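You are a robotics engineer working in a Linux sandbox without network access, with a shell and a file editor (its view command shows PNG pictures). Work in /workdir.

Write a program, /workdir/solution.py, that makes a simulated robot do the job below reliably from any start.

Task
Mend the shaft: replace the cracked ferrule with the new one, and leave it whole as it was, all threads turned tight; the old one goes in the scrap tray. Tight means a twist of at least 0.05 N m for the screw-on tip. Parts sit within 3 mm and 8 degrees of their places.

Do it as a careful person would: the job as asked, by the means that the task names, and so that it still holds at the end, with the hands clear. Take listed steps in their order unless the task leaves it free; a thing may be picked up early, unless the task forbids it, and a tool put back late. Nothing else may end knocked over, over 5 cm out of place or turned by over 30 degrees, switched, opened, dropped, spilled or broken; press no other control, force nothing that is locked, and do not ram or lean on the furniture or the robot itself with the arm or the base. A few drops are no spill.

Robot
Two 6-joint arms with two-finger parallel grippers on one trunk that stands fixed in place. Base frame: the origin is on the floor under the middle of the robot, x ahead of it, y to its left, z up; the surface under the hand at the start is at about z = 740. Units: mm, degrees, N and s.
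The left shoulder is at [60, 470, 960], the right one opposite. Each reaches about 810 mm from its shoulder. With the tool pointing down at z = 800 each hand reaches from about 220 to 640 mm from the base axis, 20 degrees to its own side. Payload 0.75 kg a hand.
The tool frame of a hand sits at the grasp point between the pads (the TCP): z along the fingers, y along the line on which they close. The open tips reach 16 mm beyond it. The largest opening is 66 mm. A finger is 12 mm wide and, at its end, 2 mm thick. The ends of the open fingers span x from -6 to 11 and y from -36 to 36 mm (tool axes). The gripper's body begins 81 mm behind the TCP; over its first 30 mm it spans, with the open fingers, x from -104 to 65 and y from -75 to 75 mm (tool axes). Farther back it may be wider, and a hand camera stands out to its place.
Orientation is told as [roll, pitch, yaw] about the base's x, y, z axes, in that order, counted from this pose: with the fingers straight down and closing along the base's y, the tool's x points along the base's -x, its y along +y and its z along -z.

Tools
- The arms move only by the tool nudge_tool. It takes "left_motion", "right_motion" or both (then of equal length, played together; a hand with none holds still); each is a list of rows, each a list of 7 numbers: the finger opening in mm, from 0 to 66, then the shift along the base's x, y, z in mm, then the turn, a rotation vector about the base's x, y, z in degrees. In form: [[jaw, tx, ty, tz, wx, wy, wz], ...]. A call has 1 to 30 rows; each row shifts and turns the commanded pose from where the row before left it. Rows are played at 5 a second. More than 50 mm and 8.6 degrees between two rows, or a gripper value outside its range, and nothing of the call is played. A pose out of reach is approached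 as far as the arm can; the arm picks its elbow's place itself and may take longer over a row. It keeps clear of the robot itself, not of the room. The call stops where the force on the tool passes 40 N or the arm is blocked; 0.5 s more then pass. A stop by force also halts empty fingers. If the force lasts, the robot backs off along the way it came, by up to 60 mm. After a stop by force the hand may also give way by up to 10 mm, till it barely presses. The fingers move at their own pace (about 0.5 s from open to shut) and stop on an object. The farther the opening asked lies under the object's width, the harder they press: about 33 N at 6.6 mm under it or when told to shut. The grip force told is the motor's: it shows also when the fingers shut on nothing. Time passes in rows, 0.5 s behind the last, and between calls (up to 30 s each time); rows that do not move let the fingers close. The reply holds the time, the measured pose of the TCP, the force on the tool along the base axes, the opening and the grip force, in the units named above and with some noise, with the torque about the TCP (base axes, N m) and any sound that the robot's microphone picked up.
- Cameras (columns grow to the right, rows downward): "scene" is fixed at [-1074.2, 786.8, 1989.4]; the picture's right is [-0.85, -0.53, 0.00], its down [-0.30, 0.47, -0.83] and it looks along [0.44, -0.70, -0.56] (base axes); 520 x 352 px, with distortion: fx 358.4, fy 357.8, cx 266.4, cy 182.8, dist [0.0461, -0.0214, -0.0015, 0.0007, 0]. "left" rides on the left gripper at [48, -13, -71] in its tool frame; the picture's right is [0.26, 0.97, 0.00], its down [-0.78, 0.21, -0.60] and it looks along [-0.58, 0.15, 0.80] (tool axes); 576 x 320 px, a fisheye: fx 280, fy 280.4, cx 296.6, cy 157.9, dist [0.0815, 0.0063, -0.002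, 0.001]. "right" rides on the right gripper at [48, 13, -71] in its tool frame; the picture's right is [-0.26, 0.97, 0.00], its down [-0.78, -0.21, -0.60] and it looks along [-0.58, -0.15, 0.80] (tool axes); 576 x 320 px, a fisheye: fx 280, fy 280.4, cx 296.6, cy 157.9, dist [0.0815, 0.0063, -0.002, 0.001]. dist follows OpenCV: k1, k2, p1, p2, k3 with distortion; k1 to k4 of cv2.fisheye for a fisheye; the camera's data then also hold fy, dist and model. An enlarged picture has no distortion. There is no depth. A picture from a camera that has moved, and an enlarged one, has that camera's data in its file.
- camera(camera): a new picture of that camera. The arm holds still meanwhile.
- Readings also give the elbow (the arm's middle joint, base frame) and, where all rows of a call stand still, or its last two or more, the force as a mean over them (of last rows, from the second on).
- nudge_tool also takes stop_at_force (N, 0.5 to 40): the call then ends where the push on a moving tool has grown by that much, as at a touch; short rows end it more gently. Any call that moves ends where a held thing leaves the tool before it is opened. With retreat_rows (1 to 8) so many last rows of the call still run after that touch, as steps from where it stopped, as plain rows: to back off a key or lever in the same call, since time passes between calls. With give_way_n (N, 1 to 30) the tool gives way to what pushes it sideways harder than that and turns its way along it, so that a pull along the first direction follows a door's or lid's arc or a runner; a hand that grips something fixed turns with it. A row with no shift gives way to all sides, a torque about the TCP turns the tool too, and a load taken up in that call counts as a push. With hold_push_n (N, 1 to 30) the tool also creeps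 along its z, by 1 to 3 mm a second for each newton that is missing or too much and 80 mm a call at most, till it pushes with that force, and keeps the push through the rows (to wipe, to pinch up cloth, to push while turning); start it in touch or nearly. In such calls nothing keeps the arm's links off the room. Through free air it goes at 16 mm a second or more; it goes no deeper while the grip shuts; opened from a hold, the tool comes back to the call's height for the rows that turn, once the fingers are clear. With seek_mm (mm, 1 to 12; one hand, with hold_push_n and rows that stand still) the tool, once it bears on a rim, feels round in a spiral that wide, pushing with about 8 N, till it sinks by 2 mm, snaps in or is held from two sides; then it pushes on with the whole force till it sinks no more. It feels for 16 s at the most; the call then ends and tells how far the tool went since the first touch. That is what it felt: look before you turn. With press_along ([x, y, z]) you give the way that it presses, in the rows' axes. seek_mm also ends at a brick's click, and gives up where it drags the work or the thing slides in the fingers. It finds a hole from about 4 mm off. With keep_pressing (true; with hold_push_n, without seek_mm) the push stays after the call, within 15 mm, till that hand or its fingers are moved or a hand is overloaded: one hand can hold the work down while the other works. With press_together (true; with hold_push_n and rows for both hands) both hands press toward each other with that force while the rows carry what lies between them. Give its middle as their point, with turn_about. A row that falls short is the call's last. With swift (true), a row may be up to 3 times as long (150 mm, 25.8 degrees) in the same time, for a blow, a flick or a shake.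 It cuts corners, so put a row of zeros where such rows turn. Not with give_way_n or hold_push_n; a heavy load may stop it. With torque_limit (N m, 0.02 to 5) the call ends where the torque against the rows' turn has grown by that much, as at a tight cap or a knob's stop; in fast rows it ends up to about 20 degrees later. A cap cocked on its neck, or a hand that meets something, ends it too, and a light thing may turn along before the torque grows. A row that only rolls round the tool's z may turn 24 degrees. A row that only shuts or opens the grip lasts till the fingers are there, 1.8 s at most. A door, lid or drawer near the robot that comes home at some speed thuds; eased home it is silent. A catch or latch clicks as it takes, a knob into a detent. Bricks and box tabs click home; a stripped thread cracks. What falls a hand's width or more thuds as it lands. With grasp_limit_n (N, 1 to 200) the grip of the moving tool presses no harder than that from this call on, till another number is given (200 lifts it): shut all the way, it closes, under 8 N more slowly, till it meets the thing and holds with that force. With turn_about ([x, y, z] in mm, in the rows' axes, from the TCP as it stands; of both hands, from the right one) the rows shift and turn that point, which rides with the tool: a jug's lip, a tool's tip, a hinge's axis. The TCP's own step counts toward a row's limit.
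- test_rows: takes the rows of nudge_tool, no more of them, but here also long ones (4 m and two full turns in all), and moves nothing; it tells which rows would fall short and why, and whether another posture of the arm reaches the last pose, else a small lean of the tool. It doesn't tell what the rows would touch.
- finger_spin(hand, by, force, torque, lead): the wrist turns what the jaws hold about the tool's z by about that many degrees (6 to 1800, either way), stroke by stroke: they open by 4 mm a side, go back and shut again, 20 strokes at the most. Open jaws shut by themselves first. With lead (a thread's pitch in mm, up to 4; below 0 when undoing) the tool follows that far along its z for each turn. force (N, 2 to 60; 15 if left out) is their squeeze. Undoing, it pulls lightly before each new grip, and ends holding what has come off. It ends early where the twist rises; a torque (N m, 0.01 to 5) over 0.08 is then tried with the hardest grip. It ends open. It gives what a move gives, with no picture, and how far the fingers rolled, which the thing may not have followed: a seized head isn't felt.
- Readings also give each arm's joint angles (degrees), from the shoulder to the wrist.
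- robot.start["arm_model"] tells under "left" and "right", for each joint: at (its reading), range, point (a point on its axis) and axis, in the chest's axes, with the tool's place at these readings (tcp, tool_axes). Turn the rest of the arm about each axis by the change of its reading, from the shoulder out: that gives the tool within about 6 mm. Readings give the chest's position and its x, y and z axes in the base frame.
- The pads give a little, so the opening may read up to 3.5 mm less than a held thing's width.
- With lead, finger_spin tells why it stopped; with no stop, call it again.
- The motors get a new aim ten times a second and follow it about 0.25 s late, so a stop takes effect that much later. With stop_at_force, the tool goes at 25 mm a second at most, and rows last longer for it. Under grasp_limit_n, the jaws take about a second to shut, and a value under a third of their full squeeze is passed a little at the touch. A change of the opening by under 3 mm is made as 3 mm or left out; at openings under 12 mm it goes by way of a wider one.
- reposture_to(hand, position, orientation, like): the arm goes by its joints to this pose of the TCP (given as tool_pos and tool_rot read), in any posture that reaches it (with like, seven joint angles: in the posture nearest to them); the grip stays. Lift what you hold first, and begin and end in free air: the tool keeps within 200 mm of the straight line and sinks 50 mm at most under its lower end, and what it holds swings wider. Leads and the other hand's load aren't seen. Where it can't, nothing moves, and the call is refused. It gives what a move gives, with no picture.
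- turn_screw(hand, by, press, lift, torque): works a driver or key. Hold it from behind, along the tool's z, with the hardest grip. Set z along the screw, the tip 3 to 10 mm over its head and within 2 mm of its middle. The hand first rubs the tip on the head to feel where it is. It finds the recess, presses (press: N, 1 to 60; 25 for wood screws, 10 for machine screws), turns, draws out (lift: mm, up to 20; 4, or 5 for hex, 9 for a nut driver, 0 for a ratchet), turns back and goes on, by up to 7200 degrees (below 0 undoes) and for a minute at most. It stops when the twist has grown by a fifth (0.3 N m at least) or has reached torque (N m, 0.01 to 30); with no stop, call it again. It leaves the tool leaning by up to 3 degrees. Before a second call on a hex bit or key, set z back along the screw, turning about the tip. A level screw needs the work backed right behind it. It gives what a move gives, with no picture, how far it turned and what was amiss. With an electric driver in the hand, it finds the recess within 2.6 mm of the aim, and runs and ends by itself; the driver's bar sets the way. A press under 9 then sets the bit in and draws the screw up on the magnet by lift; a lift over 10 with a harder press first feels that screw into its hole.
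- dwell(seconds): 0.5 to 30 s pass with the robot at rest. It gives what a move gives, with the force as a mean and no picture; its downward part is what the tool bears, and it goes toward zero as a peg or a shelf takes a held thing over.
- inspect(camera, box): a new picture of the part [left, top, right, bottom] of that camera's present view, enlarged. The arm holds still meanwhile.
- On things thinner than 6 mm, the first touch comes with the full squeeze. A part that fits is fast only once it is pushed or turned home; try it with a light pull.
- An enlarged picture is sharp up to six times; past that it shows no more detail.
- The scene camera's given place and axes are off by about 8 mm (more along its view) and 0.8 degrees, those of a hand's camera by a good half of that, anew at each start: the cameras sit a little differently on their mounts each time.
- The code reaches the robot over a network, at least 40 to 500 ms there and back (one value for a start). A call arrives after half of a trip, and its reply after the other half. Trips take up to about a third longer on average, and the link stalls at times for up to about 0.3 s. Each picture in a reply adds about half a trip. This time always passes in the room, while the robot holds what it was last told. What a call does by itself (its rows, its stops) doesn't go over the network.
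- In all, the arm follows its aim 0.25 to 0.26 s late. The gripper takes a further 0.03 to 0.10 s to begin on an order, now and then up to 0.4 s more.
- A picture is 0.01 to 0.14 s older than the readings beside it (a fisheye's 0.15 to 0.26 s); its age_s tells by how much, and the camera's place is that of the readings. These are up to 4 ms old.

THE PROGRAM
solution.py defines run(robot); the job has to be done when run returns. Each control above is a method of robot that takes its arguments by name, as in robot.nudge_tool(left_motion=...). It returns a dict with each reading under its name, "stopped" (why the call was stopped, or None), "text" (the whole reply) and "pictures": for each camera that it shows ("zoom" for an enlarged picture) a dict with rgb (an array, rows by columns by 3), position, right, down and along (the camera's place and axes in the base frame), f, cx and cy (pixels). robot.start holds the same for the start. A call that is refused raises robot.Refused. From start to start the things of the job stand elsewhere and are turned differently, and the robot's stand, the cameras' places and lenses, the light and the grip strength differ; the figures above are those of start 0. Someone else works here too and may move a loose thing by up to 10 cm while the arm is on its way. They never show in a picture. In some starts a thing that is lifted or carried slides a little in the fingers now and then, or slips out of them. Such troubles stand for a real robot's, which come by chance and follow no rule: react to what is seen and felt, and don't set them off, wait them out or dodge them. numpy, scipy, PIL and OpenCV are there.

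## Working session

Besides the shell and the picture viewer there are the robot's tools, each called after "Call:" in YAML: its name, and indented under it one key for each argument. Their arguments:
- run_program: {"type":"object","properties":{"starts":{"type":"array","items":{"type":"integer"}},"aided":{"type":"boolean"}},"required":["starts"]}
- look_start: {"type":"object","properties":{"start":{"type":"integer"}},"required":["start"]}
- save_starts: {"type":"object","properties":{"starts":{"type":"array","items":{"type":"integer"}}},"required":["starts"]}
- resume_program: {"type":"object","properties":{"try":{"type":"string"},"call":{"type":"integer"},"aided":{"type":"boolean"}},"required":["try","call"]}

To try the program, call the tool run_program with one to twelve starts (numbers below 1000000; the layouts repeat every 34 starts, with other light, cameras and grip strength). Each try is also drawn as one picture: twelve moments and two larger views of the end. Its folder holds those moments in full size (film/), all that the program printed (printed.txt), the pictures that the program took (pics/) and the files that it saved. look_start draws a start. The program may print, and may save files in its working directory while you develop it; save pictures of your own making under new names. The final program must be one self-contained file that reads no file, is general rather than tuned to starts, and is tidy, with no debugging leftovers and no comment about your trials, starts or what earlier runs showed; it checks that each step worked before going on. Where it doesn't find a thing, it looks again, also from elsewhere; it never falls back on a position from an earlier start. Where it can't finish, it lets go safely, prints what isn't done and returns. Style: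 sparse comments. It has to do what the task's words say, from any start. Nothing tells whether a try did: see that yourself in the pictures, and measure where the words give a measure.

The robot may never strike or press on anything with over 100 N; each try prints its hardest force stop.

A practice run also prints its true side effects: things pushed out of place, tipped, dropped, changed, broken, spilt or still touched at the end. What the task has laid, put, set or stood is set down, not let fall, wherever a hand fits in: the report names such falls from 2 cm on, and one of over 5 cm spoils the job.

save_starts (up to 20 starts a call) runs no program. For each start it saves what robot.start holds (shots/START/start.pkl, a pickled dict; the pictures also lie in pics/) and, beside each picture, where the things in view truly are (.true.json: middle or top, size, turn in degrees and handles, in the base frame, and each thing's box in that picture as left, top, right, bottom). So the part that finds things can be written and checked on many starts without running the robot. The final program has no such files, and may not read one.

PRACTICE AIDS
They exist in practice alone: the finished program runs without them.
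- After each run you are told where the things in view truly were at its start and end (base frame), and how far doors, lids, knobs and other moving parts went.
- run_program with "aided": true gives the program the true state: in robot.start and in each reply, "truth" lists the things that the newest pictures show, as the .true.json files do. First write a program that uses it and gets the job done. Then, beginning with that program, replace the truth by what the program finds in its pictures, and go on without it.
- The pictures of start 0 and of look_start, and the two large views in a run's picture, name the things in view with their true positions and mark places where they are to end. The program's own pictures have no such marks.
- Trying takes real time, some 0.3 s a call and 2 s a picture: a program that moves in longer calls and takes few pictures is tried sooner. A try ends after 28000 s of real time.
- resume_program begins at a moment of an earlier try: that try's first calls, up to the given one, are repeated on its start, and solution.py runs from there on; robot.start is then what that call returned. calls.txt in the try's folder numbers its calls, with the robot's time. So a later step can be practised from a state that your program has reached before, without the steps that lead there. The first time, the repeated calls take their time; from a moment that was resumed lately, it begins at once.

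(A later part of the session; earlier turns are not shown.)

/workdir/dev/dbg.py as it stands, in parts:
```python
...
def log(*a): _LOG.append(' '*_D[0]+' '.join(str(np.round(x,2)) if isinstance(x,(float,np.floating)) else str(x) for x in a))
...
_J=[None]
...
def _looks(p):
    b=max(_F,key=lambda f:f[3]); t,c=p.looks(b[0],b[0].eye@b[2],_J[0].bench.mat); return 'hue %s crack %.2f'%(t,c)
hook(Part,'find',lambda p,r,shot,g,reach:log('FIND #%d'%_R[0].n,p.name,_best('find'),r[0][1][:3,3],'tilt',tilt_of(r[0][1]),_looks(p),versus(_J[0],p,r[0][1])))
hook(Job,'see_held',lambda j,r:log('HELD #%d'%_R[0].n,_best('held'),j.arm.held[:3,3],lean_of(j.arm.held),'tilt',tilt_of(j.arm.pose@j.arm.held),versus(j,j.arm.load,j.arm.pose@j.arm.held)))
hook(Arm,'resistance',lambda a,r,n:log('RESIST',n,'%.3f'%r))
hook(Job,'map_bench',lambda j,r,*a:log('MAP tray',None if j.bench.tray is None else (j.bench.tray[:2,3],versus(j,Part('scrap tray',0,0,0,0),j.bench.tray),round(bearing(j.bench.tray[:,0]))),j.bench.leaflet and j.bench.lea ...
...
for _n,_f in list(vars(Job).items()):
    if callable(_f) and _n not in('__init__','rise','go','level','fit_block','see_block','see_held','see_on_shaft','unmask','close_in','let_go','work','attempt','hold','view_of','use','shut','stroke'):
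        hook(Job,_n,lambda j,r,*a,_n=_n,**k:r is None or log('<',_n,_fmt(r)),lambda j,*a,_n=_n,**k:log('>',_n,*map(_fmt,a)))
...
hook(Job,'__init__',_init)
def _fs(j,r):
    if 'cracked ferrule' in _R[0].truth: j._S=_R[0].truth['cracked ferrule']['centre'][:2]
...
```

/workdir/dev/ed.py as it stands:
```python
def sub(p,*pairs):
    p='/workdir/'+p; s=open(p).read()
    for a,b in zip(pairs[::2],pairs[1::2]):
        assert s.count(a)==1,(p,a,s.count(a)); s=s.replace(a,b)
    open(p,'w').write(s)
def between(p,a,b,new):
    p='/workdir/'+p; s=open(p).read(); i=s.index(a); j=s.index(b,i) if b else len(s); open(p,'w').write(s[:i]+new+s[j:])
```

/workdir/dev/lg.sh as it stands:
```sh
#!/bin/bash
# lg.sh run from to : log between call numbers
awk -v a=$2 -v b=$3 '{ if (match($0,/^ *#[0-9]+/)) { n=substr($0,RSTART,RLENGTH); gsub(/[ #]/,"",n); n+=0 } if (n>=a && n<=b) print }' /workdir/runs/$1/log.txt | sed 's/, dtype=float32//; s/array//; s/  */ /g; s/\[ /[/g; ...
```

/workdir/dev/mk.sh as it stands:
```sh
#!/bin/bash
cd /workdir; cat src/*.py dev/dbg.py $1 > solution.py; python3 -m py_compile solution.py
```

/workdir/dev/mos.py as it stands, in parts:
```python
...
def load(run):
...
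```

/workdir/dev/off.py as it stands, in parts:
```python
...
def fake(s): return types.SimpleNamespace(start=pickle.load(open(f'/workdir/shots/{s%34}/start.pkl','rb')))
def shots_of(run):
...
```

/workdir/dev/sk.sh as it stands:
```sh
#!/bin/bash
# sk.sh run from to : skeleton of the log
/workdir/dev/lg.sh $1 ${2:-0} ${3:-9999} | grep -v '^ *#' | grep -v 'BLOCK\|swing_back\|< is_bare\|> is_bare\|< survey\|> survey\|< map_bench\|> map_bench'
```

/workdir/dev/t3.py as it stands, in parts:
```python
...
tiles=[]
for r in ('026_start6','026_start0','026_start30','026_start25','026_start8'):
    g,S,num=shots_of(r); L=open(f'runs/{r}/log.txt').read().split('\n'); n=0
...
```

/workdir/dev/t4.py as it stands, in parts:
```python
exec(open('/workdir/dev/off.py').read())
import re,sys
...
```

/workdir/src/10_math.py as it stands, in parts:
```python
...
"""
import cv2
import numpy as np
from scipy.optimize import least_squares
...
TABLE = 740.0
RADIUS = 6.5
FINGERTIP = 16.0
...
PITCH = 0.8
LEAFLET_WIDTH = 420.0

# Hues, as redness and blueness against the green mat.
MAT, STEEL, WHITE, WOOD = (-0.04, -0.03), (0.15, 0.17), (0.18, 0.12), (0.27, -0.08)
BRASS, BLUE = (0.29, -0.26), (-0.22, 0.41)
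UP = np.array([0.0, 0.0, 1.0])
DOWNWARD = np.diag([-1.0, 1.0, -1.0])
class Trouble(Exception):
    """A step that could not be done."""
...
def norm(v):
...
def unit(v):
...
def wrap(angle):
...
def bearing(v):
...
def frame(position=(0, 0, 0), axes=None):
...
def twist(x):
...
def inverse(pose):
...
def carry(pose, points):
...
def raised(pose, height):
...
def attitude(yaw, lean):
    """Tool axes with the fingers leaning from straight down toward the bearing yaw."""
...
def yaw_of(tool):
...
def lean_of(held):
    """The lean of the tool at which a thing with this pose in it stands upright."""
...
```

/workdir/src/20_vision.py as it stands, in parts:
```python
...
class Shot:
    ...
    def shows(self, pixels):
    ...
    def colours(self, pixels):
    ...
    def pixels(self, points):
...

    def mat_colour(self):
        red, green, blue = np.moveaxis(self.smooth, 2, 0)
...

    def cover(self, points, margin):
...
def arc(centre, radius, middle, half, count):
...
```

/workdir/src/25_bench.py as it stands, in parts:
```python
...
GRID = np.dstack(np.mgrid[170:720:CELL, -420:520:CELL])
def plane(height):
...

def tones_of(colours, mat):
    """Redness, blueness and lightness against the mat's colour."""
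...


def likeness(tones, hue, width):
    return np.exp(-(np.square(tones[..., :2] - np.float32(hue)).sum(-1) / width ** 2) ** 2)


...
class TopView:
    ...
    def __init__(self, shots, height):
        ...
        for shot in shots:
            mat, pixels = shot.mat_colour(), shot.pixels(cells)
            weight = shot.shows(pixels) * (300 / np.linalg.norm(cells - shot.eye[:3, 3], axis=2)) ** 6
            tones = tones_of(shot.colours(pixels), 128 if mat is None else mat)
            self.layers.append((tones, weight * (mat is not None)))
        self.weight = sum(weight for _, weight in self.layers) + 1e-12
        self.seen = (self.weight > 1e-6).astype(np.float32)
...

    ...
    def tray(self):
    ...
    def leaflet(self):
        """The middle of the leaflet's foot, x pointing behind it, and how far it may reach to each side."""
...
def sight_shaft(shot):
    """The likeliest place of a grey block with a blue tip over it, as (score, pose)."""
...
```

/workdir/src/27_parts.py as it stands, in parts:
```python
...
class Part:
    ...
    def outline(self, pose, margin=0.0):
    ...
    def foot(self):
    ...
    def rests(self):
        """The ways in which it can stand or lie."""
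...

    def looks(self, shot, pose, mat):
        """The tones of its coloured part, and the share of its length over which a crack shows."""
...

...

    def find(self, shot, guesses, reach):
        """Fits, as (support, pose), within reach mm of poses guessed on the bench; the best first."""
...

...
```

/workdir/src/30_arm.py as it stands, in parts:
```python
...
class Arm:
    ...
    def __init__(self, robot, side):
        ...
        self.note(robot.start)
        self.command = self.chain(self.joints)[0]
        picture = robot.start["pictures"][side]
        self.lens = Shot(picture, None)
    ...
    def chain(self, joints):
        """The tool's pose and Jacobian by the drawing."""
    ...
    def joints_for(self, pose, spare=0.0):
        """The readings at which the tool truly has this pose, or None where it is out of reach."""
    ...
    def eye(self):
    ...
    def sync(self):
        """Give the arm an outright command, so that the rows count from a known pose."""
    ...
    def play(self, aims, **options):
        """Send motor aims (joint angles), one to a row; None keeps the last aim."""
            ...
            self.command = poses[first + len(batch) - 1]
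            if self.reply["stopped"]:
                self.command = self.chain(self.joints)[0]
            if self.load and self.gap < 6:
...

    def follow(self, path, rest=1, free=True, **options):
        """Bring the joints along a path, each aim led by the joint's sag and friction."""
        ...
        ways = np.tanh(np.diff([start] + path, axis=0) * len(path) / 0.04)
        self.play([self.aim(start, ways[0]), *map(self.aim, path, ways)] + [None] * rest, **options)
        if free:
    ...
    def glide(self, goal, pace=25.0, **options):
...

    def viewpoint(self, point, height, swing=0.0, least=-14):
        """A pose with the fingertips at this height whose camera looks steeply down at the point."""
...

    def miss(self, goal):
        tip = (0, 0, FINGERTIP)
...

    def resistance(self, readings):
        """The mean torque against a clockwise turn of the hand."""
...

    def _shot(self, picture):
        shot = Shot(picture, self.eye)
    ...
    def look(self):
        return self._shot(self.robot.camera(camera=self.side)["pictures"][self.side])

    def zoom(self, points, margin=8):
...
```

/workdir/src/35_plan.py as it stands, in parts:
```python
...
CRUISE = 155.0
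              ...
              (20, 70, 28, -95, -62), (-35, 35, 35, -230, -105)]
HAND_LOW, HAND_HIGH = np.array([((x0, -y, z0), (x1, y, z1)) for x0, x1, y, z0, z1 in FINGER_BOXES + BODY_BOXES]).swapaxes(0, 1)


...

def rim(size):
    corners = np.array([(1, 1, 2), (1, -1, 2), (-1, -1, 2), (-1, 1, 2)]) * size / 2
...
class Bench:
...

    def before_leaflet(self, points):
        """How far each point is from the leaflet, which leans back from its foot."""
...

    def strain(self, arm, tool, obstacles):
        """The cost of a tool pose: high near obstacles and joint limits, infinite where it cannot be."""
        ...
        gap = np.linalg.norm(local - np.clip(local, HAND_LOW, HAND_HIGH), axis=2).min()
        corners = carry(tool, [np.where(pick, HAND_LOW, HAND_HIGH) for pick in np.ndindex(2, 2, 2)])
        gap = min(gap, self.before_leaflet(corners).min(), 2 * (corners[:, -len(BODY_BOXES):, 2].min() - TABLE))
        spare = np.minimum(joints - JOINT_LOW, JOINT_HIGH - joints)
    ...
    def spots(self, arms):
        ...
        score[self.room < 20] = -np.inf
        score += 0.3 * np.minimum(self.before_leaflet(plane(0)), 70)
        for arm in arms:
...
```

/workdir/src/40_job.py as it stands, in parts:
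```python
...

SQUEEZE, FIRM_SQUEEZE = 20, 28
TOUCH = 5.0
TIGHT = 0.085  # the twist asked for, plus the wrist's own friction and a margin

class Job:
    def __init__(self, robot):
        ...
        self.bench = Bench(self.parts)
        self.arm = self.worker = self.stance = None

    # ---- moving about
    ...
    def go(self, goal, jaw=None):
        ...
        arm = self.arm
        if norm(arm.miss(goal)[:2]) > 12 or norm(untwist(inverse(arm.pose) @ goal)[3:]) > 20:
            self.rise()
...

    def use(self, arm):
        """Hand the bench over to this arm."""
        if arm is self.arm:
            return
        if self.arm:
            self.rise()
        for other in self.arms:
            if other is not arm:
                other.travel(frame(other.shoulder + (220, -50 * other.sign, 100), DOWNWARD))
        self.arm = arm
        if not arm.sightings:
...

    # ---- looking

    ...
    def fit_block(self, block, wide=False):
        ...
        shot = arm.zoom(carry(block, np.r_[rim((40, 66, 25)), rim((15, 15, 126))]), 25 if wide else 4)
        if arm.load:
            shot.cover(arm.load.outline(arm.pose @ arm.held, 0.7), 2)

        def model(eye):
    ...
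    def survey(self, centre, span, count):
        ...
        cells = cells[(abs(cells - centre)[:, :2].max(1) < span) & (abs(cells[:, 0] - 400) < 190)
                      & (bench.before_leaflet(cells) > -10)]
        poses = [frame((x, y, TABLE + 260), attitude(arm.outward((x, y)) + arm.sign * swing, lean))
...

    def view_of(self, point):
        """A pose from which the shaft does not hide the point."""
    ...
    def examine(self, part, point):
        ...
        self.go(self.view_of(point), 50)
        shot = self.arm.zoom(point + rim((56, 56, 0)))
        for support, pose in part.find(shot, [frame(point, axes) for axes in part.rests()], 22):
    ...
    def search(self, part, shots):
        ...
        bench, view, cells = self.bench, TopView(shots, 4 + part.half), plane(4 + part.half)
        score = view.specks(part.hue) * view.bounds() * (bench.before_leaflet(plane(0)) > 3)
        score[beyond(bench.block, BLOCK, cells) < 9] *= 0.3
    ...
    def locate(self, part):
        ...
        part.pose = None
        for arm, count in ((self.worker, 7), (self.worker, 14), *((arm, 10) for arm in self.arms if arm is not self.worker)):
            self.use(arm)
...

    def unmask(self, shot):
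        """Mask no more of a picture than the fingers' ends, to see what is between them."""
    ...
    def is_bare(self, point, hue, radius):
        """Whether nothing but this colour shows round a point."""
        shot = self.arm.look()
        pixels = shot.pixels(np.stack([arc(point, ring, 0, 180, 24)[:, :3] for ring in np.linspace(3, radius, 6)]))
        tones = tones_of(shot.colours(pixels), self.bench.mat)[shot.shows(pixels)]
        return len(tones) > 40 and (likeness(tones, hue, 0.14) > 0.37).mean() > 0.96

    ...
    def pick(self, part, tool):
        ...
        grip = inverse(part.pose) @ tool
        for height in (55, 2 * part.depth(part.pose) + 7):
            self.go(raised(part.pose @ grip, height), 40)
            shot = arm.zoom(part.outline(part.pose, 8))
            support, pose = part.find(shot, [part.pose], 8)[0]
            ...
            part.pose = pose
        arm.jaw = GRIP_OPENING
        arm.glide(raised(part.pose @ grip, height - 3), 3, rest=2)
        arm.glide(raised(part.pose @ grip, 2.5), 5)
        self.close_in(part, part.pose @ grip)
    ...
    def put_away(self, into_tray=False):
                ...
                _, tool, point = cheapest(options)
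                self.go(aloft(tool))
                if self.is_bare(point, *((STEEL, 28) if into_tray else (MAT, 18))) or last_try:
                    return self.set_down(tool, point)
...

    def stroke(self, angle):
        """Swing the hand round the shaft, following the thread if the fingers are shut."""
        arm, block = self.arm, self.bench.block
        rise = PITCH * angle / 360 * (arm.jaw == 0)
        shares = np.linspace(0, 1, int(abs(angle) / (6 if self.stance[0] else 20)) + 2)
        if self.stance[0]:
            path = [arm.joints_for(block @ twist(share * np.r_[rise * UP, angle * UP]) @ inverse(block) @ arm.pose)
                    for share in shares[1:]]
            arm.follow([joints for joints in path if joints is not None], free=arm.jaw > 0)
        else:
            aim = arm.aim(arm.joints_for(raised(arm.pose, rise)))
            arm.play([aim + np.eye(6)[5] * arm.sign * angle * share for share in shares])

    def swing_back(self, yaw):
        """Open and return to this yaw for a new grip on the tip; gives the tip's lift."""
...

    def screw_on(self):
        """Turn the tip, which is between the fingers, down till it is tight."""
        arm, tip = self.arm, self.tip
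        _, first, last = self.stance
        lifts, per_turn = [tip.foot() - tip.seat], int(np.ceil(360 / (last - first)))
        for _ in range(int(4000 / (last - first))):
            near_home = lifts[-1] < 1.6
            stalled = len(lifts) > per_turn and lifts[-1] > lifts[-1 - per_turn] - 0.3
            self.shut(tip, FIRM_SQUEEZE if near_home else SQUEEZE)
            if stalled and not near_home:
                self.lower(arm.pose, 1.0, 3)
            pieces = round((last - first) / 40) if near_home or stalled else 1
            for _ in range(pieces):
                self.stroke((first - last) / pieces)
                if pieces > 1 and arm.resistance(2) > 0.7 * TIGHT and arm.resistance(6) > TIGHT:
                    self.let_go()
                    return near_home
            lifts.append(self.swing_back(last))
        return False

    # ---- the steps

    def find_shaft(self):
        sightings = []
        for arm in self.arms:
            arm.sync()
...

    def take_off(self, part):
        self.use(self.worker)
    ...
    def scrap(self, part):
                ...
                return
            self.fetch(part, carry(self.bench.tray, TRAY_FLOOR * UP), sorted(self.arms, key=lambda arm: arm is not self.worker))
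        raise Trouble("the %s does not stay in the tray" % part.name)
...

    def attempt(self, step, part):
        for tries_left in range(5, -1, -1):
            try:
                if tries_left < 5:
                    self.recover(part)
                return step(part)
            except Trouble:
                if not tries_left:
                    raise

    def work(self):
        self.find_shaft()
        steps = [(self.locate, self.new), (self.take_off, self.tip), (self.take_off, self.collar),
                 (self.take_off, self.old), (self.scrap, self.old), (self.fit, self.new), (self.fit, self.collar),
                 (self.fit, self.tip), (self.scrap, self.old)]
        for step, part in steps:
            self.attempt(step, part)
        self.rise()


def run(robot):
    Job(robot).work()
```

```bash
cd /workdir; dev/sk.sh 026_start25 180 296 | cut -c1-150; dev/sk.sh 026_start30 205 326 | grep -v MAP | cut -c1-150
```

```text
 FIND #181 cracked ferrule 0.89 [338.41 -208.98 752.62] tilt 0.0 hue [0.19 0.08 0.23] crack 1.00 ERR [2.59 -3.12 -1.38] tilt 0 yaw 30.0
 < examine True
> fit new ferrule
 > fetch new ferrule [440.77 -138.77 820.] ..
 > locate new ferrule
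 > examine new ferrule [484.58 -116.37 750.08]
 FIND #183 new ferrule 0.96 [483.99 -116.01 750.26] tilt 0.0 hue [0.18 0.11 0.42] crack 0.00 ERR [0.24 1.72 0.26] tilt 0 yaw -74.0
 < examine True
 > pick new ferrule [482.82 -115.7 764.51]
 FIND #186 new ferrule 0.8 [483.67 -116.16 750.24] tilt 0.0 hue [0.18 0.1 0.19] crack 0.00 ERR [-0.08 1.57 0.24] tilt 0 yaw -74.0
 FIND #188 new ferrule 0.92 [483.95 -116.14 750.28] tilt 0.0 hue [0.18 0.08 -0.07] crack 0.00 ERR [0.2 1.59 0.28] tilt 0 yaw -74.0
 HOLD [5.3 -0. 10.65] 10.01
 HELD #194 0.83 [5.15 0.06 10.7] 10.21 tilt 0.48 ERR [0.25 0.87 0.7] tilt 0 yaw -74.0
 > put_on new ferrule
 HELD #197 0.82 [5.11 0.06 10.71] 10.2 tilt 0.29 ERR [0.34 0.09 0.02] tilt 1 yaw 166.0
 > lower [443.03 -136.6 875.44] 1.5 5.5
 > lower [443.03 -136.6 841.44] 1.5 2
 > check_shaft new ferrule
 LIFT #225 new ferrule -0.01 sup 0.89 hue [0.19 0.1 0.26] crack 0.00 ERR [0. 0. -0.01] tilt 0 yaw 165.0
 < check_shaft -0.01
> fit collar
 > fetch collar [440.77 -138.77 840.] ..
 > locate collar
 > examine collar [426.32 -246.81 743.78]
 FIND #227 collar 0.83 [428.11 -247.32 740.93] tilt 0.0 hue [0.26 -0.18 0.27] crack 0.00 ERR [5.25 -0.54 -3.07] tilt 0 yaw 35.0
 < examine True
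 > pick collar [427.49 -246.97 756.97]
 FIND #230 collar 0.64 [426.47 -246.87 744.63] tilt 0.0 hue [0.27 -0.2 0.11] crack 0.00 ERR [3.61 -0.08 0.63] tilt 0 yaw 35.0
 FIND #232 collar 0.67 [427.01 -247.5 745.2] tilt 0.0 hue [0.29 -0.23 -0.08] crack 0.00 ERR [4.15 -0.71 1.2] tilt 0 yaw 35.0
 HOLD [4.82 -0. 14.17] 11.9
 HELD #243 0.74 [4.41 0.13 14.65] 11.24 tilt 0.81 ERR [3.46 -0.37 1.18] tilt 1 yaw 34.0
 > put_on collar
 HELD #246 0.66 [4.86 0.13 15.59] 16.1 tilt 5.26 ERR [-0.24 -0.32 0.41] tilt 3 yaw -72.0
 > lower [441.11 -138.61 874.33] 1.5 5.5
 > lower [441.11 -138.61 860.33] 1.5 2
 < lower 0.14
 > check_shaft collar
 LIFT #270 collar -0.14 sup 0.77 hue [0.3 -0.3 -0.12] crack 0.00 ERR [0. -1. -0.14] tilt 0 yaw -73.0
 < check_shaft -0.14
> fit tip
 > fetch tip [440.77 -138.77 848.] ..
 > locate tip
 > examine tip [355.43 -69.91 745.79]
 FIND #272 tip 0.94 [357.05 -70.55 745.27] tilt 0.0 hue [-0.22 0.4 -0.26] crack 0.00 ERR [-0.66 -2.71 -0.73] tilt 0 yaw -5.0
 < examine True
 > pick tip [357.85 -70.55 758.27]
 FIND #275 tip 0.95 [356.07 -69.83 745.61] tilt 0.0 hue [-0.23 0.42 -0.39] crack 0.00 ERR [-1.64 -1.99 -0.39] tilt 0 yaw -5.0
 FIND #277 tip 0.85 [355.56 -69.53 745.59] tilt 0.0 hue [-0.24 0.41 -0.79] crack 0.00 ERR [-2.15 -1.69 -0.41] tilt 0 yaw -5.0
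 HOLD [1.3 -0. 13.01] 0.07
 HELD #283 0.82 [1.6 0.03 12.33] 0.6 tilt 0.91 ERR [-1.94 -1.22 -0.08] tilt 0 yaw -5.0
 > put_on tip
 HELD #286 0.8 [1.56 0.01 12.39] 0.83 tilt 0.31 ERR [0.68 0.25 -0.11] tilt 1 yaw 156.0
 > lower [439.46 -138.31 872.41] 1.5 5.5
 < lower -1.12
 > tighten
 > screw_on
 > locate cracked ferrule
 > examine cracked ferrule [358.52 -124.85 754.43]
 FIND #216 cracked ferrule 0.86 [357.75 -123.63 752.8] tilt 0.0 hue [0.17 0.09 0.19] crack 1.00 ERR [0.97 0.84 -1.2] tilt 0 yaw -15.0
 < examine True
> fit new ferrule
 > fetch new ferrule [426.55 -50.19 820.] ..
 > locate new ferrule
 > examine new ferrule [319.38 58.76 751.1]
 FIND #218 new ferrule 0.8 [318.33 58.96 749.52] tilt 90.0 hue [0.17 0.09 0.19] crack 0.20 ERR [-1.37 -1.96 2.52] tilt 90 yaw -97.0
 < examine True
 > park new ferrule
 > pick new ferrule [311.09 59.76 762.72]
 FIND #221 new ferrule 1.0 [319.78 59.7 744.61] tilt 90.0 hue [0.16 0.1 0.31] crack 0.20 ERR [0.08 -1.23 -2.39] tilt 90 yaw -97.0
 FIND #223 new ferrule 0.77 [319.14 59.61 745.04] tilt 90.0 hue [0.14 -0.04 -0.78] crack 0.00 ERR [-0.55 -1.32 -1.96] tilt 90 yaw -97.0
 HOLD [5.06 0. 14.38] -44.97
 HELD #231 0.85 [4.53 -0.05 14.99] -45.21 tilt 90.09 ERR [-1.02 -0.88 -1.71] tilt 89 yaw -96.0
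 > put_away
 > set_down [438.7 -201.13 760.68] [432.5 -190.5 740.]
 HELD #266 0.84 [4.58 0. 14.78] -45.23 tilt 10.41 ERR [2.87 0.81 1.59] tilt 10 yaw -82.0
 > lower [438.7 -201.13 760.47] 1.5 6
 < lower 0.78
 > locate new ferrule
 > examine new ferrule [433.21 -189.51 751.78]
 FIND #277 new ferrule 0.98 [433.28 -191.7 750.49] tilt 0.0 hue [0.17 0.11 0.37] crack 0.00 ERR [1.21 1.55 0.49] tilt 0 yaw -82.0
 < examine True
 > pick new ferrule [433.1 -191.02 764.92]
 FIND #280 new ferrule 0.8 [433.66 -192.36 750.83] tilt 0.0 hue [0.17 0.11 0.31] crack 0.00 ERR [1.59 0.89 0.83] tilt 0 yaw -82.0
 FIND #282 new ferrule 0.85 [433.8 -192.81 750.96] tilt 0.0 hue [0.18 0.1 0.19] crack 0.00 ERR [1.73 0.44 0.96] tilt 0 yaw -82.0
 HOLD [3.91 0. 13.26] 11.9
 HELD #288 0.92 [4.15 0.12 13.47] 12.31 tilt 0.79 ERR [1.52 0.34 0.87] tilt 0 yaw -82.0
 > put_on new ferrule
 HELD #291 0.95 [4.16 0.11 13.55] 12.47 tilt 0.08 ERR [-0.38 -0.02 0.66] tilt 0 yaw -142.0
 > lower [427.43 -49.46 878.13] 1.5 5.5
 > lower [427.43 -49.46 844.13] 1.5 2
 > check_shaft new ferrule
 LIFT #326 new ferrule 0.02 sup 0.87 hue [0.17 0.11 0.22] crack 0.00 ERR [0. 0. 0.02] tilt 0 yaw -140.0
 < check_shaft 0.02
> fit collar
 > fetch collar [426.55 -50.19 840.] ..
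 > locate collar
 > examine collar [472.82 -150.85 743.89]
```

```bash
cd /workdir; python3 - <<'E'
exec(open('/workdir/dev/ed.py').read())
sub('src/30_arm.py','''            if self.reply["stopped"]:
                raise Trouble("the %s arm stopped''','''            if self.reply["stopped"] and "torque_limit" in options:
                return
            if self.reply["stopped"]:
                raise Trouble("the %s arm stopped''')
between('src/40_job.py','    def stroke(self','    def swing_back','''    def stroke(self, angle, pace=20, **options):
        """Swing the hand round the shaft, following the thread if the fingers are shut."""
        arm, block = self.arm, self.bench.block
        rise = PITCH * angle / 360 * (arm.jaw == 0)
        shares = np.linspace(0, 1, int(abs(angle) / min(pace, 6 if self.stance[0] else 20)) + 2)
        if self.stance[0]:
            path = [arm.joints_for(block @ twist(share * np.r_[rise * UP, angle * UP]) @ inverse(block) @ arm.pose)
                    for share in shares[1:]]
            arm.follow([joints for joints in path if joints is not None], free=arm.jaw > 0, **options)
        else:
            aim = arm.aim(arm.joints_for(raised(arm.pose, rise)))
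            arm.play([aim + np.eye(6)[5] * arm.sign * angle * share for share in shares], **options)

''')
E
cat > dev/exp8.py <<'E'
def work(self):
    self.find_shaft()
    arm, tip = self.arm, self.tip
    lean, first, last = self.stance
    self.bench.mat = arm.look().mat_colour()
    if self.bench.mat is None: self.map_bench(3)
    mid=(first+last)/2
    self.reach_on_shaft(tip,mid,lean)
    def trial(start,angle,pace,limit,force=28):
        self.swing_back(start); y0=_R[0].truth['screw-on tip']['yaw']
        self.shut(tip,force); p=arm.pose; j=arm.joints
        self.stroke(angle,pace,**({'torque_limit':limit} if limit else {}))
        r=arm.reply; d=-arm.miss(p); f=arm.force; turned=wrap(yaw_of(arm.pose)-yaw_of(p)-angle/2)+angle/2
        self.let_go(); d2=-arm.miss(p)
        if r['stopped']: arm.sync()
        d3=-arm.miss(p)
        arm.look()
        print('a%d p%d L%s g%.0f'%(angle,pace,limit,r[arm.side+'_grasp_force']),'STOP' if r['stopped'] else '-','hand %.0f tip %.0f'%(turned,wrap(_R[0].truth['screw-on tip']['yaw']-y0-angle/2)+angle/2),'Mz',r[arm.side+'_moment'][2],*([np.round(d,0),np.round(f,0),np.round(d2,0),np.round(d3,0)] if r['stopped'] else []))
        return bool(r['stopped'])
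    trial(mid,30,2,0.04)
    trial(first,120,20,None); trial(first,120,20,None)
    for _ in range(4):
        if trial(last,-110,6,0.05): break
    for L in (0.06,0.08,0.10,0.13): trial(mid+20,-30,3,L)
    for L in (0.05,0.07,0.09): trial(mid-20,20,1,L)
    self.rise()
Job.work=work
E
dev/mk.sh dev/exp8.py
```

```text
(no output)
```

Call:
run_program:
  starts: [0,25,6]
  aided: true

```text
start 0: the program ran to its end; ended at 210 s after 133 calls; force stops 0; side effects: none; picture: runs/027_start0/film.png
truly, at the start (base frame, mm): new ferrule middle [288.0, 162.0, 759.0], turned 49.0 degrees; brass collar middle [428.0, 5.0, 844.0], turned -90.0 degrees; screw-on tip middle [428.0, 5.0, 854.0], turned -90.0 degrees; cracked ferrule middle [428.0, 5.0, 830.0], turned -90.0 degrees; scrap top [363.0, -125.0, 744.0], turned -48.0 degrees; tip parts board middle [322.0, 110.0, 747.0], turned -99.0 degrees; scrap tray middle [363.0, -125.0, 752.0], turned -48.0 degrees; ferrule leaflet middle [628.0, 43.0, 873.0], turned -85.0 degrees; green tip tin middle [388.0, 400.0, 749.0], turned -90.0 degrees
truly, at the end (base frame, mm): new ferrule middle [288.0, 162.0, 759.0], turned 49.0 degrees; brass collar middle [428.0, 5.0, 844.0], turned -90.0 degrees; screw-on tip middle [428.0, 5.0, 854.0], turned -104.0 degrees; cracked ferrule middle [428.0, 5.0, 830.0], turned -90.0 degrees; scrap top [363.0, -125.0, 744.0], turned -48.0 degrees; ferrule leaflet middle [628.0, 43.0, 873.0], turned -85.0 degrees; scrap tray middle [363.0, -125.0, 752.0], turned -48.0 degrees; tip parts board middle [322.0, 110.0, 747.0], turned -99.0 degrees; green tip tin middle [388.0, 400.0, 749.0], turned -90.0 degrees
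truly, parts that move: card box right front ear turns from 90 (shut) to 0 (open) degrees: -0 at the start, -0 to -0 on the way, -0 at the end; card box right side turns from 90 (shut) to 0 (open) degrees: 0 at the start, 0 to 0 on the way, 0 at the end
a30 p2 L0.04 g26 - hand 30 tip 30 Mz 0.01
a120 p20 LNone g25 - hand 120 tip 125 Mz -0.04
a120 p20 LNone g26 - hand 120 tip 120 Mz -0.02
a-110 p6 L0.05 g25 - hand -110 tip -112 Mz 0.01
a-110 p6 L0.05 g26 - hand -110 tip -112 Mz 0.05
a-110 p6 L0.05 g26 - hand -110 tip -67 Mz 0.15
a-110 p6 L0.05 g26 - hand -110 tip -3 Mz 0.08
a-30 p3 L0.06 g26 STOP hand -27 tip 0 Mz -0.05 [-1. -1. -0.] [-0. -1.  5.] [-0. -1. -0.] [-1. -0.  0.]
a-30 p3 L0.08 g26 - hand -29 tip -2 Mz 0.05
a-30 p3 L0.1 g25 - hand -29 tip -1 Mz 0.11
a-30 p3 L0.13 g25 - hand -29 tip -1 Mz 0.14
a20 p1 L0.05 g25 - hand 19 tip 3 Mz -0.03
a20 p1 L0.07 g26 - hand 20 tip 3 Mz -0.05
a20 p1 L0.09 g26 - hand 19 tip 3 Mz -0.07
calls 133 sim 210.0 cpu 9

start 25: the program ran to its end; ended at 158 s after 111 calls; force stops 0; side effects: none; picture: runs/027_start25/film.png
truly, at the start (base frame, mm): new ferrule middle [471.0, -124.0, 750.0], turned -74.0 degrees; brass collar middle [428.0, -145.0, 844.0], turned -90.0 degrees; screw-on tip middle [428.0, -145.0, 854.0], turned -90.0 degrees; cracked ferrule middle [428.0, -145.0, 830.0], turned -90.0 degrees; scrap top [323.0, -208.0, 744.0], turned -102.0 degrees; tip parts board middle [399.0, 28.0, 747.0], turned -112.0 degrees; scrap tray middle [323.0, -208.0, 752.0], turned -102.0 degrees; green tip tin middle [388.0, 250.0, 749.0], turned -90.0 degrees; ferrule leaflet middle [604.0, -155.0, 873.0], turned -90.0 degrees; card box right front ear middle [311.0, 352.0, 741.0], turned to -0.0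 degrees (shut 90.0, open 0.0)
truly, at the end (base frame, mm): new ferrule middle [471.0, -124.0, 750.0], turned -74.0 degrees; brass collar middle [428.0, -145.0, 844.0], turned -90.0 degrees; screw-on tip middle [428.0, -145.0, 854.0], turned 59.0 degrees; cracked ferrule middle [428.0, -145.0, 830.0], turned -90.0 degrees; scrap top [323.0, -208.0, 744.0], turned -102.0 degrees; ferrule leaflet middle [604.0, -155.0, 873.0], turned -90.0 degrees; scrap tray middle [323.0, -208.0, 752.0], turned -102.0 degrees; tip parts board middle [399.0, 28.0, 747.0], turned -112.0 degrees; card box wall top middle [288.0, 460.0, 741.0], turned to -0.0 degrees (shut 90.0, open 0.0); card box inner wall middle [264.0, 460.0, 741.0], turned to 0.0 degrees (shut 90.0, open 0.0); card box front wall middle [313.0, 460.0, 741.0], turned to -0.0 degrees (shut 90.0, open 0.0); card box right front ear middle [311.0, 352.0, 741.0], turned to -0.0 degrees (shut 90.0, open 0.0); card box middle [401.0, 460.0, 741.0], turned -90.0 degrees; card box right side middle [401.0, 352.0, 741.0], turned to 0.0 degrees (shut 90.0, open 0.0); card box left front ear middle [311.0, 568.0, 741.0], turned to -0.0 degrees (shut 90.0, open 0.0); green tip tin middle [388.0, 250.0, 749.0], turned -90.0 degrees
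truly, parts that move: card box right front ear turns from 90 (shut) to 0 (open) degrees: -0 at the start, -0 to -0 on the way, -0 at the end; card box right side turns from 90 (shut) to 0 (open) degrees: 0 at the start, 0 to 0 on the way, 0 at the end; card box right back ear turns from 90 (shut) to 0 (open) degrees: 0 at the start, 0 to 0 on the way, 0 at the end; card box front wall turns from 90 (shut) to 0 (open) degrees: -0 at the start, -0 to -0 on the way, -0 at the end; card box wall top turns from 90 (shut) to 0 (open) degrees: -0 at the start, -0 to -0 on the way, -0 at the end; card box inner wall turns from 90 (shut) to 0 (open) degrees: 0 at the start, 0 to 0 on the way, 0 at the end; card box left front ear turns from 90 (shut) to 0 (open) degrees: -0 at the start, -0 to -0 on the way, -0 at the end
a30 p2 L0.04 g26 STOP hand 3 tip 4 Mz 0.08 [-0.  0.  0.] [-1. -0. -4.] [-1. -0.  0.] [-0. -0.  0.]
a120 p20 LNone g26 - hand 120 tip 119 Mz -0.02
a120 p20 LNone g26 - hand 120 tip 121 Mz -0.02
a-110 p6 L0.05 g26 STOP hand -36 tip -36 Mz 0.01 [ 0.  0. -0.] [-1. -0.  1.] [ 0.  0. -0.] [ 0. -0.  0.]
a-30 p3 L0.06 g25 - hand -29 tip -30 Mz -0.03
a-30 p3 L0.08 g26 - hand -30 tip -29 Mz 0.03
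a-30 p3 L0.1 g26 - hand -29 tip -29 Mz -0.01
a-30 p3 L0.13 g26 - hand -29 tip -31 Mz 0.01
a20 p1 L0.05 g26 - hand 20 tip 19 Mz -0.02
a20 p1 L0.07 g26 - hand 20 tip 21 Mz 0.01
a20 p1 L0.09 g26 - hand 20 tip 20 Mz -0.03
calls 111 sim 158.3 cpu 8

start 6: the program ran to its end; ended at 148 s after 106 calls; force stops 0; side effects: none; picture: runs/027_start6/film.png
truly, at the start (base frame, mm): new ferrule middle [374.0, 100.0, 750.0], turned 44.0 degrees; screw-on tip middle [428.0, 105.0, 854.0], turned -90.0 degrees; cracked ferrule middle [428.0, 105.0, 830.0], turned -90.0 degrees; scrap top [343.0, -21.0, 744.0], turned -83.0 degrees; tip parts board middle [354.0, 242.0, 747.0], turned -90.0 degrees; scrap tray middle [343.0, -21.0, 752.0], turned -83.0 degrees; ferrule leaflet middle [687.0, 118.0, 873.0], turned -106.0 degrees; green tip tin middle [388.0, 500.0, 749.0], turned -90.0 degrees
truly, at the end (base frame, mm): new ferrule middle [374.0, 100.0, 750.0], turned 44.0 degrees; brass collar middle [428.0, 105.0, 844.0], turned -90.0 degrees; screw-on tip middle [428.0, 105.0, 854.0], turned 43.0 degrees; cracked ferrule middle [428.0, 105.0, 830.0], turned -90.0 degrees; scrap top [343.0, -21.0, 744.0], turned -83.0 degrees; scrap tray middle [343.0, -21.0, 752.0], turned -83.0 degrees; tip parts board middle [354.0, 242.0, 747.0], turned -90.0 degrees; ferrule leaflet middle [687.0, 118.0, 873.0], turned -106.0 degrees
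a30 p2 L0.04 g30 STOP hand 28 tip 25 Mz -0.03 [0. 0. 0.] [ 1. -1.  0.] [-0.  1.  0.] [-0.  1.  1.]
a120 p20 LNone g30 - hand 120 tip 120 Mz 0.02
a120 p20 LNone g29 - hand 120 tip 119 Mz -0.01
a-110 p6 L0.05 g30 STOP hand -68 tip -68 Mz -0.02 [ 1. -1.  0.] [ 1. -1.  1.] [ 0. -0.  0.] [-0.  1.  0.]
a-30 p3 L0.06 g30 - hand -29 tip -30 Mz 0.01
a-30 p3 L0.08 g30 - hand -30 tip -30 Mz 0.02
a-30 p3 L0.1 g30 - hand -30 tip -31 Mz 0.0
a-30 p3 L0.13 g31 - hand -30 tip -31 Mz 0.02
a20 p1 L0.05 g30 - hand 20 tip 20 Mz -0.02
a20 p1 L0.07 g30 - hand 20 tip 19 Mz -0.01
a20 p1 L0.09 g30 - hand 20 tip 20 Mz 0.0
calls 106 sim 147.5 cpu 8
```

```bash
cd /workdir; python3 - <<'E'
exec(open('/workdir/dev/ed.py').read())
sub('src/30_arm.py','''            if self.reply["stopped"] and "torque_limit" in options:
                return
''','','self.command = self.chain(self.joints)[0]\n            if self.load','self.command = self.chain(self.aim(self.joints))[0]\n            if self.load',
'def follow(self, path, rest=1, free=True, **options):','def follow(self, path, rest=1, free=True):','+ [None] * rest, **options)','+ [None] * rest)')
between('src/30_arm.py','    def viewpoint(','    def miss(','''    def viewpoints(self, point, height, swing, least):
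        """Poses with the fingertips at this height whose camera looks down at the point, the steepest first."""
        for lean in range(least, 50, 4):
            axes = attitude(self.outward(point) + swing, lean)
            sight = axes @ (-0.25, 0.0, 1.0)
            place = UP * (TABLE + height) - axes[:, 2] * FINGERTIP
            eye = place + axes @ self.mount[:3, 3]
            pose = frame(place + point - eye - sight * (point[2] - eye[2]) / sight[2], axes)
            if self.joints_for(pose, 4) is not None:
                yield pose

    def viewpoint(self, point, height, swing, least):
        for share in (1, 0.5, 0.25, 0):
            for pose in self.viewpoints(point, height, share * swing, least):
                return pose
        raise Trouble("a place is out of the %s arm's sight" % self.side)

    def retire(self):
        self.travel(frame(self.shoulder + (220, -50 * self.sign, 100), DOWNWARD))

''')
between('src/30_arm.py','    def resistance(','    def _shot(','''    def resistance(self):
        """The torque against a clockwise turn of the hand."""
        return -float(self.reply[self.side + "_moment"] @ self.chain(self.joints)[0][:3, 2])

''')
sub('src/30_arm.py','''        return self._shot(self.robot.camera(camera=self.side)["pictures"][self.side])
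''','''        shot = self._shot(self.robot.camera(camera=self.side)["pictures"][self.side])
        if self.load:
            shot.cover(self.load.outline(self.pose @ self.held, 1), 2)
        return shot
''')
between('src/27_parts.py','    def looks(','    def find(','''    def side_tones(self, shot, pose, mat):
        toward = bearing(carry(inverse(pose), shot.eye[:3, 3]))
        side = np.stack([arc(UP * z, RADIUS, toward, 68, 61)[:, :3] for z in np.linspace(-0.7, 0.7, 15) * self.half])
        return shot.tones(carry(pose, side), mat)

    def has_colour(self, shot, pose, mat):
        facing = unit(carry(inverse(pose), shot.eye[:3, 3]))[2]
        hues = [BLUE, BRASS, WHITE, MAT]
        if (facing if self.domed else abs(facing)) > 0.6:
            face = arc(UP * np.sign(facing) * (self.half - self.domed), 5.5, 0, 180, 30)[None, :, :3]
            tones = shot.tones(carry(pose, face), mat)
        else:
            tones = self.side_tones(shot, pose, mat)[10:14, 15:-15]
            hues.append(WOOD)  # a shiny brass face is as pale as wood, its side is not
        return self.hue == min(hues, key=lambda hue: norm(np.median(tones, (0, 1))[:2] - hue))

    def shows_crack(self, shot, pose, mat):
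        lightness = np.pad(self.side_tones(shot, pose, mat)[..., 2], ((0, 0), (10, 10)), "edge")
        return np.median(cv2.morphologyEx(lightness, cv2.MORPH_BLACKHAT, np.ones((1, 11), np.uint8)).max(1)) > 0.18

    def is_like(self, shot, pose, mat):
        cracked = self.hue == WHITE and self.shows_crack(shot, pose, mat)
        return self.has_colour(shot, pose, mat) and cracked == self.cracked

''')
sub('src/20_vision.py','''    def mat_colour(self):''','''    def tones(self, points, mat):
        """Redness, blueness and lightness at these points, against the mat's colour."""
        red, green, blue = np.moveaxis(np.log((self.colours(self.pixels(points)) + 4) / (mat + 4)), -1, 0)
        return np.stack([red - green, blue - green, green], -1).astype(np.float32)

    def mat_colour(self):''')
between('src/25_bench.py','def tones_of','def likeness','')
sub('src/25_bench.py','''            mat, pixels = shot.mat_colour(), shot.pixels(cells)
            weight = shot.shows(pixels) * (300 / np.linalg.norm(cells - shot.eye[:3, 3], axis=2)) ** 6
            tones = tones_of(shot.colours(pixels), 128 if mat is None else mat)
            self.layers.append((tones, weight * (mat is not None)))
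''','''            mat = shot.mat_colour()
            weight = shot.shows(shot.pixels(cells)) * (300 / np.linalg.norm(cells - shot.eye[:3, 3], axis=2)) ** 6
            self.layers.append((shot.tones(cells, 128 if mat is None else mat), weight * (mat is not None)))
''')
between('src/35_plan.py','    def before_leaflet','    def strain','''    def before_back(self, points):
        """How far each point is from the back of the bench and from the leaflet, which leans back from its foot."""
        depth = self.block[0, 3] + BENCH_DEPTH - points[..., 0]
        if self.leaflet is None:
            return depth
        x, y, z = np.moveaxis(carry(inverse(self.leaflet[0]), points), -1, 0)
        return np.minimum(depth, np.maximum(0.59 * z - 0.81 * x - 6, abs(y) - self.leaflet[1]))

''')
sub('src/35_plan.py','''        corners = carry(tool, [np.where(pick, HAND_LOW, HAND_HIGH) for pick in np.ndindex(2, 2, 2)])
        gap = min(gap, self.before_leaflet(corners)''','''        corners = carry(tool, HAND_CORNERS)
        gap = min(gap, self.before_back(corners)''','self.before_leaflet(plane(0))','self.before_back(plane(0))',
'''HAND_LOW, HAND_HIGH = np.array([((x0, -y, z0), (x1, y, z1)) for x0, x1, y, z0, z1 in FINGER_BOXES + BODY_BOXES]).swapaxes(0, 1)
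''','''HAND_LOW = np.array([(x, -y, z) for x, _, y, z, _ in FINGER_BOXES + BODY_BOXES])
HAND_HIGH = np.array([(x, y, z) for _, x, y, _, z in FINGER_BOXES + BODY_BOXES])
HAND_CORNERS = np.array([np.where(pick, HAND_LOW, HAND_HIGH) for pick in np.ndindex(2, 2, 2)])
''')
sub('src/10_math.py','LEAFLET_WIDTH = 420.0\n','LEAFLET_WIDTH = 420.0\nBENCH_DEPTH = 270.0  # the free room behind the clamp block\n')
sub('src/40_job.py','TIGHT = 0.085  # the twist asked for, plus the wrist\'s own friction and a margin','TIGHT = 0.06  # the twist asked for, plus the wrist\'s own friction',
'other.travel(frame(other.shoulder + (220, -50 * other.sign, 100), DOWNWARD))','other.retire()',
'bench.before_leaflet(cells) > -10','bench.before_back(cells) > -10',
'''            if arm.load:
                shots[-1].cover(arm.load.outline(arm.pose @ arm.held, 1), 2)
''','',
'(bench.before_leaflet(plane(0)) > 3)','(bench.before_back(plane(0)) > 3)\n        score[GRID[..., 0] > bench.block[0, 3] + 170] *= 0.3')
between('src/40_job.py','    def view_of','        shot = self.arm.zoom(point','''    def go_and_see(self, point):
        """Go where the shaft does not hide the point, if there is such a place."""
        arm, options = self.arm, []
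        for swing in (0, 45, -45):
            for pose in arm.viewpoints(point, CRUISE, swing, 4):
                if self.bench.before_back(carry(pose, HAND_CORNERS)).min() > 15:
                    sight = np.linspace(point, carry(pose, arm.mount[:3, 3]), 40)
                    sight = sight[sight[:, 2] < TABLE + 125] - self.bench.block[:3, 3]
                    options.append((-min(np.linalg.norm(sight[:, :2], axis=1).min(), 35), pose))
                    break
        if options:
            self.go(cheapest(options)[1], None if arm.load else 50)
        return bool(options)

    def examine(self, part, point):
        """Look closely for the part round a point on the bench."""
        if not self.go_and_see(point):
            return False
''')
between('src/40_job.py','        shot = self.arm.look()\n        pixels','        return len(tones)','''        if not self.go_and_see(point):
            return False
        shot = self.arm.look()
        points = np.stack([arc(point, ring, 0, 180, 24)[:, :3] for ring in np.linspace(3, radius, 6)])
        tones = shot.tones(points, self.bench.mat)[shot.shows(shot.pixels(points))]
''')
sub('src/40_job.py','''                self.go(aloft(tool))
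                if self.is_bare''','''                if self.is_bare''',
'''            self.go(raised(part.pose @ grip, height), 40)
''','''            self.go(backed(part.pose @ grip, height), 40)
''','''        arm.glide(raised(part.pose @ grip, height - 3), 3, rest=2)
        arm.glide(raised(part.pose @ grip, 2.5), 5)''','''        arm.glide(backed(part.pose @ grip, height - 3), 3, rest=2)
        arm.glide(backed(part.pose @ grip, 2.5), 5)''',
'if norm(arm.miss(goal)[:2]) > 12 or','if norm(arm.miss(goal)[:2]) > 12 + max(0.0, -0.7 * arm.miss(goal)[2]) * (arm.height < 100) or')
sub('src/35_plan.py','def rim(size):','''def backed(tool, height):
    """Raised, and drawn back as far as keeps the place in the camera's view."""
    lean = lean_of(inverse(tool))
    way = attitude(yaw_of(tool), lean - np.clip(lean, -20, 12))[:, 2]
    return frame(way * height / way[2]) @ tool


def rim(size):''')
between('src/40_job.py','    def stroke(self','    def swing_back','''    def stroke(self, angle):
        """Swing the hand round the shaft, following the thread if the fingers are shut."""
        arm, block = self.arm, self.bench.block
        rise = PITCH * angle / 360 * (arm.jaw == 0)
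        shares = np.linspace(0, 1, int(abs(angle) / (6 if self.stance[0] else 21)) + 2)
        if self.stance[0]:
            path = [arm.joints_for(block @ twist(share * np.r_[rise * UP, angle * UP]) @ inverse(block) @ arm.pose)
                    for share in shares[1:]]
            arm.follow([joints for joints in path if joints is not None], rest=int(arm.jaw > 0), free=arm.jaw > 0)
        else:
            aim = arm.aim(arm.joints_for(raised(arm.pose, rise)))
            arm.play([aim + np.eye(6)[5] * arm.sign * angle * share for share in shares])

''')
between('src/40_job.py','    def screw_on(self','    # ---- the steps','''    def screw_on(self):
        """Turn the tip, which is between the fingers, down till the twist keeps over the mark."""
        arm, tip = self.arm, self.tip
        _, first, last = self.stance
        lifts, per_turn = [tip.foot() - tip.seat], int(np.ceil(360 / (last - first)))
        excess = 0.0
        for _ in range(int(4000 / (last - first))):
            near_home = lifts[-1] < 1.6
            stalled = len(lifts) > per_turn and lifts[-1] > lifts[-1 - per_turn] - 0.3
            self.shut(tip, (HARDEST if stalled else FIRM_SQUEEZE) if near_home else SQUEEZE)
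            if stalled and not near_home:
                self.lower(arm.pose, 1.0, 3)
            grip, left = carry(inverse(arm.pose), tip.pose[:3, 3]), last - first
            while left > 3 and norm((carry(arm.pose, grip) - tip.pose[:3, 3])[:2]) < 2.5:
                angle = min(left, (5 if excess else 20) if near_home or stalled else 360)
                self.stroke(-angle)
                left -= angle
                excess = max(0.0, excess + min(arm.resistance() - TIGHT, 0.05))
                if excess > 0.16:
                    self.let_go()
                    return near_home
            lifts.append(self.swing_back(last))
        return False

''')
sub('src/40_job.py','SQUEEZE, FIRM_SQUEEZE = 20, 28','SQUEEZE, FIRM_SQUEEZE, HARDEST = 20, 28, 200')
sub('dev/dbg.py',"t,c=p.looks(b[0],b[0].eye@b[2],_J[0].bench.mat); return 'hue %s crack %.2f'%(t,c)","a=(b[0],b[0].eye@b[2],_J[0].bench.mat); return 'col%d cr%d'%(p.has_colour(*a),p.shows_crack(*a))",
"lambda a,r,n:log('RESIST',n,'%.3f'%r)","lambda a,r:log('RESIST','%.3f'%r)","'view_of'","'go_and_see'")
E
grep -n "before_leaflet\|tones_of\|view_of" src/*.py
```

```text
(no output)
```

```bash
cd /workdir; python3 - <<'E'
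exec(open('/workdir/dev/ed.py').read())
sub('src/40_job.py','12 + max(0.0, -0.7 * arm.miss(goal)[2]) * (arm.height < 100) or','12 or')
between('src/40_job.py','        for height in (55, 2 *','        arm.jaw = GRIP_OPENING','''        height = 2 * part.depth(part.pose) + 7
        self.go(backed(tool, 55), 40)
        self.see_loose(part)
        arm.glide(backed(part.pose @ grip, height), 15)
        self.see_loose(part)
''')
sub('src/40_job.py','''    def unmask(self''','''    def see_loose(self, part):
        support, pose = part.find(self.arm.zoom(part.outline(part.pose, 8)), [part.pose], 8)[0]
        if support < 0.42:
            raise Trouble("the %s is no longer where it was" % part.name)
        part.pose = pose

    def unmask(self''')
between('src/40_job.py','    def use(self','    # ---- looking','''    def use(self, arm):
        """Hand the bench over to this arm."""
        if arm is not self.arm:
            self.rise()
            self.arm.retire()
            self.arm = arm
        if not arm.sightings:
            self.learn()

''')
between('src/40_job.py','    def find_shaft','    def take_off','''    def find_shaft(self, _):
        """Look over the bench with both hands; the one nearer to the shaft does the work."""
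        sightings, (inward, yaw) = [], next(self.outlooks)
        for arm in self.arms:
            self.arm = arm
            arm.errors, arm.sightings = np.zeros(9), []
            arm.sync()
            arm.travel(frame(arm.shoulder + (260, -inward * arm.sign, 60), attitude(-yaw * arm.sign, -10)))
            sightings.append(sight_shaft(arm.look()))
        block = self.bench.block = max(sightings, key=lambda sighting: sighting[0])[1]
        self.arms.sort(key=lambda arm: norm(arm.shoulder - block[:3, 3]) - 15 * arm.sign)
        self.worker, self.arm = self.arms
        for part in (self.old, self.collar, self.tip):
            part.mounted = True
        self.use(self.worker)
        for part in (self.old, self.collar, self.tip):
            part.pose = self.bench.seat(part)
        self.stance = self.bench.stance(self.worker, self.tip)

''')
sub('src/40_job.py','''        self.arm = self.worker = self.stance = None
''','''        self.arm = self.worker = self.arms[0]
        self.stance = None
        self.outlooks = cycle([(300, 55), (300, 20), (220, 60)])
        self.troubles = (Trouble, robot.Refused)
''','for arm, count in ((self.worker, 7), (self.worker, 14), *((arm, 10) for arm in self.arms if arm is not self.worker)):','for arm, count in ((self.worker, 7), (self.worker, 14), (self.arms[1], 10)):',
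', sorted(self.arms, key=lambda arm: arm is not self.worker))',', self.arms)')
between('src/40_job.py','    def attempt(self',None,'''    def attempt(self, step, part):
        for tries_left in range(5, -1, -1):
            try:
                if tries_left < 5:
                    self.recover(part)
                return step(part)
            except self.troubles:
                if not tries_left:
                    raise

    def leave(self):
        """Set down what is still held and take the hand clear."""
        arm = self.arm
        if arm.load:
            with suppress(*self.troubles):
                self.put_away()
        with suppress(*self.troubles):
            if arm.load:
                self.lower(raised(arm.pose, -arm.height), 3, 0)
        with suppress(*self.troubles):
            self.let_go()
            self.rise()
            arm.retire()

    def work(self):
        steps = [("find the shaft", self.find_shaft, None),
                 ("find the new ferrule", self.locate, self.new),
                 ("unscrew the tip", self.take_off, self.tip),
                 ("take off the collar", self.take_off, self.collar),
                 ("take off the cracked ferrule", self.take_off, self.old),
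                 ("put it in the scrap tray", self.scrap, self.old),
                 ("fit the new ferrule", self.fit, self.new),
                 ("fit the collar", self.fit, self.collar),
                 ("screw the tip on tight", self.fit, self.tip),
                 ("check the scrap tray", self.scrap, self.old)]
        try:
            while steps:
                self.attempt(*steps[0][1:])
                steps.pop(0)
        except self.troubles as trouble:
            print("Stopped: %s. Not done: %s." % (trouble, ", ".join(step[0] for step in steps)))
        else:
            print("The shaft is mended and the cracked ferrule is in the scrap tray.")
        self.leave()


def run(robot):
    Job(robot).work()
''')
sub('src/10_math.py','import cv2\n','from contextlib import suppress\nfrom itertools import cycle\n\nimport cv2\n')
sub('dev/dbg.py','def _fs(j,r):','def _fs(j,r,*a):')
E
dev/mk.sh; python3 - <<'E'
exec(open('/workdir/dev/off.py').read())
# quick offline exercise of the changed pieces
g,S,num=shots_of('026_start0'); J=Job(types.SimpleNamespace(start=fake(0).start,Refused=KeyError))
mat=np.median([m for m in (g(s['n'])[0].mat_colour() for s in S[8:14]) if m is not None],0)
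for n,p,pt in((356,J.collar,(281,-5,744)),(318,J.old,(360,-137,754)),(320,J.new,(285,156,759))):
    shot,a,s=g(n); sup,pose=p.find(shot,[frame(pt,ax) for ax in p.rests()],22)[0]; print(sup,p.is_like(shot,pose,mat))
print(backed(frame((0,0,0),attitude(30,45)),55)[:3,3],backed(frame((0,0,0),attitude(30,5)),55)[:3,3], a.resistance())
print(sight_shaft(g(S[0]['n'])[0]))
E
```

```text
0.75 True
0.8962264150943396 True
0.9270833333333334 True
[-30.93 -17.86  55.  ] [ 0.  0. 55.] 0.03170171559489856
(0.6718357801437378, array([[  1.,   0.,   0., 425.],
       [  0.,   1.,   0.,  -9.],
       [  0.,   0.,   1., 740.],
       [  0.,   0.,   0.,   1.]]))
```

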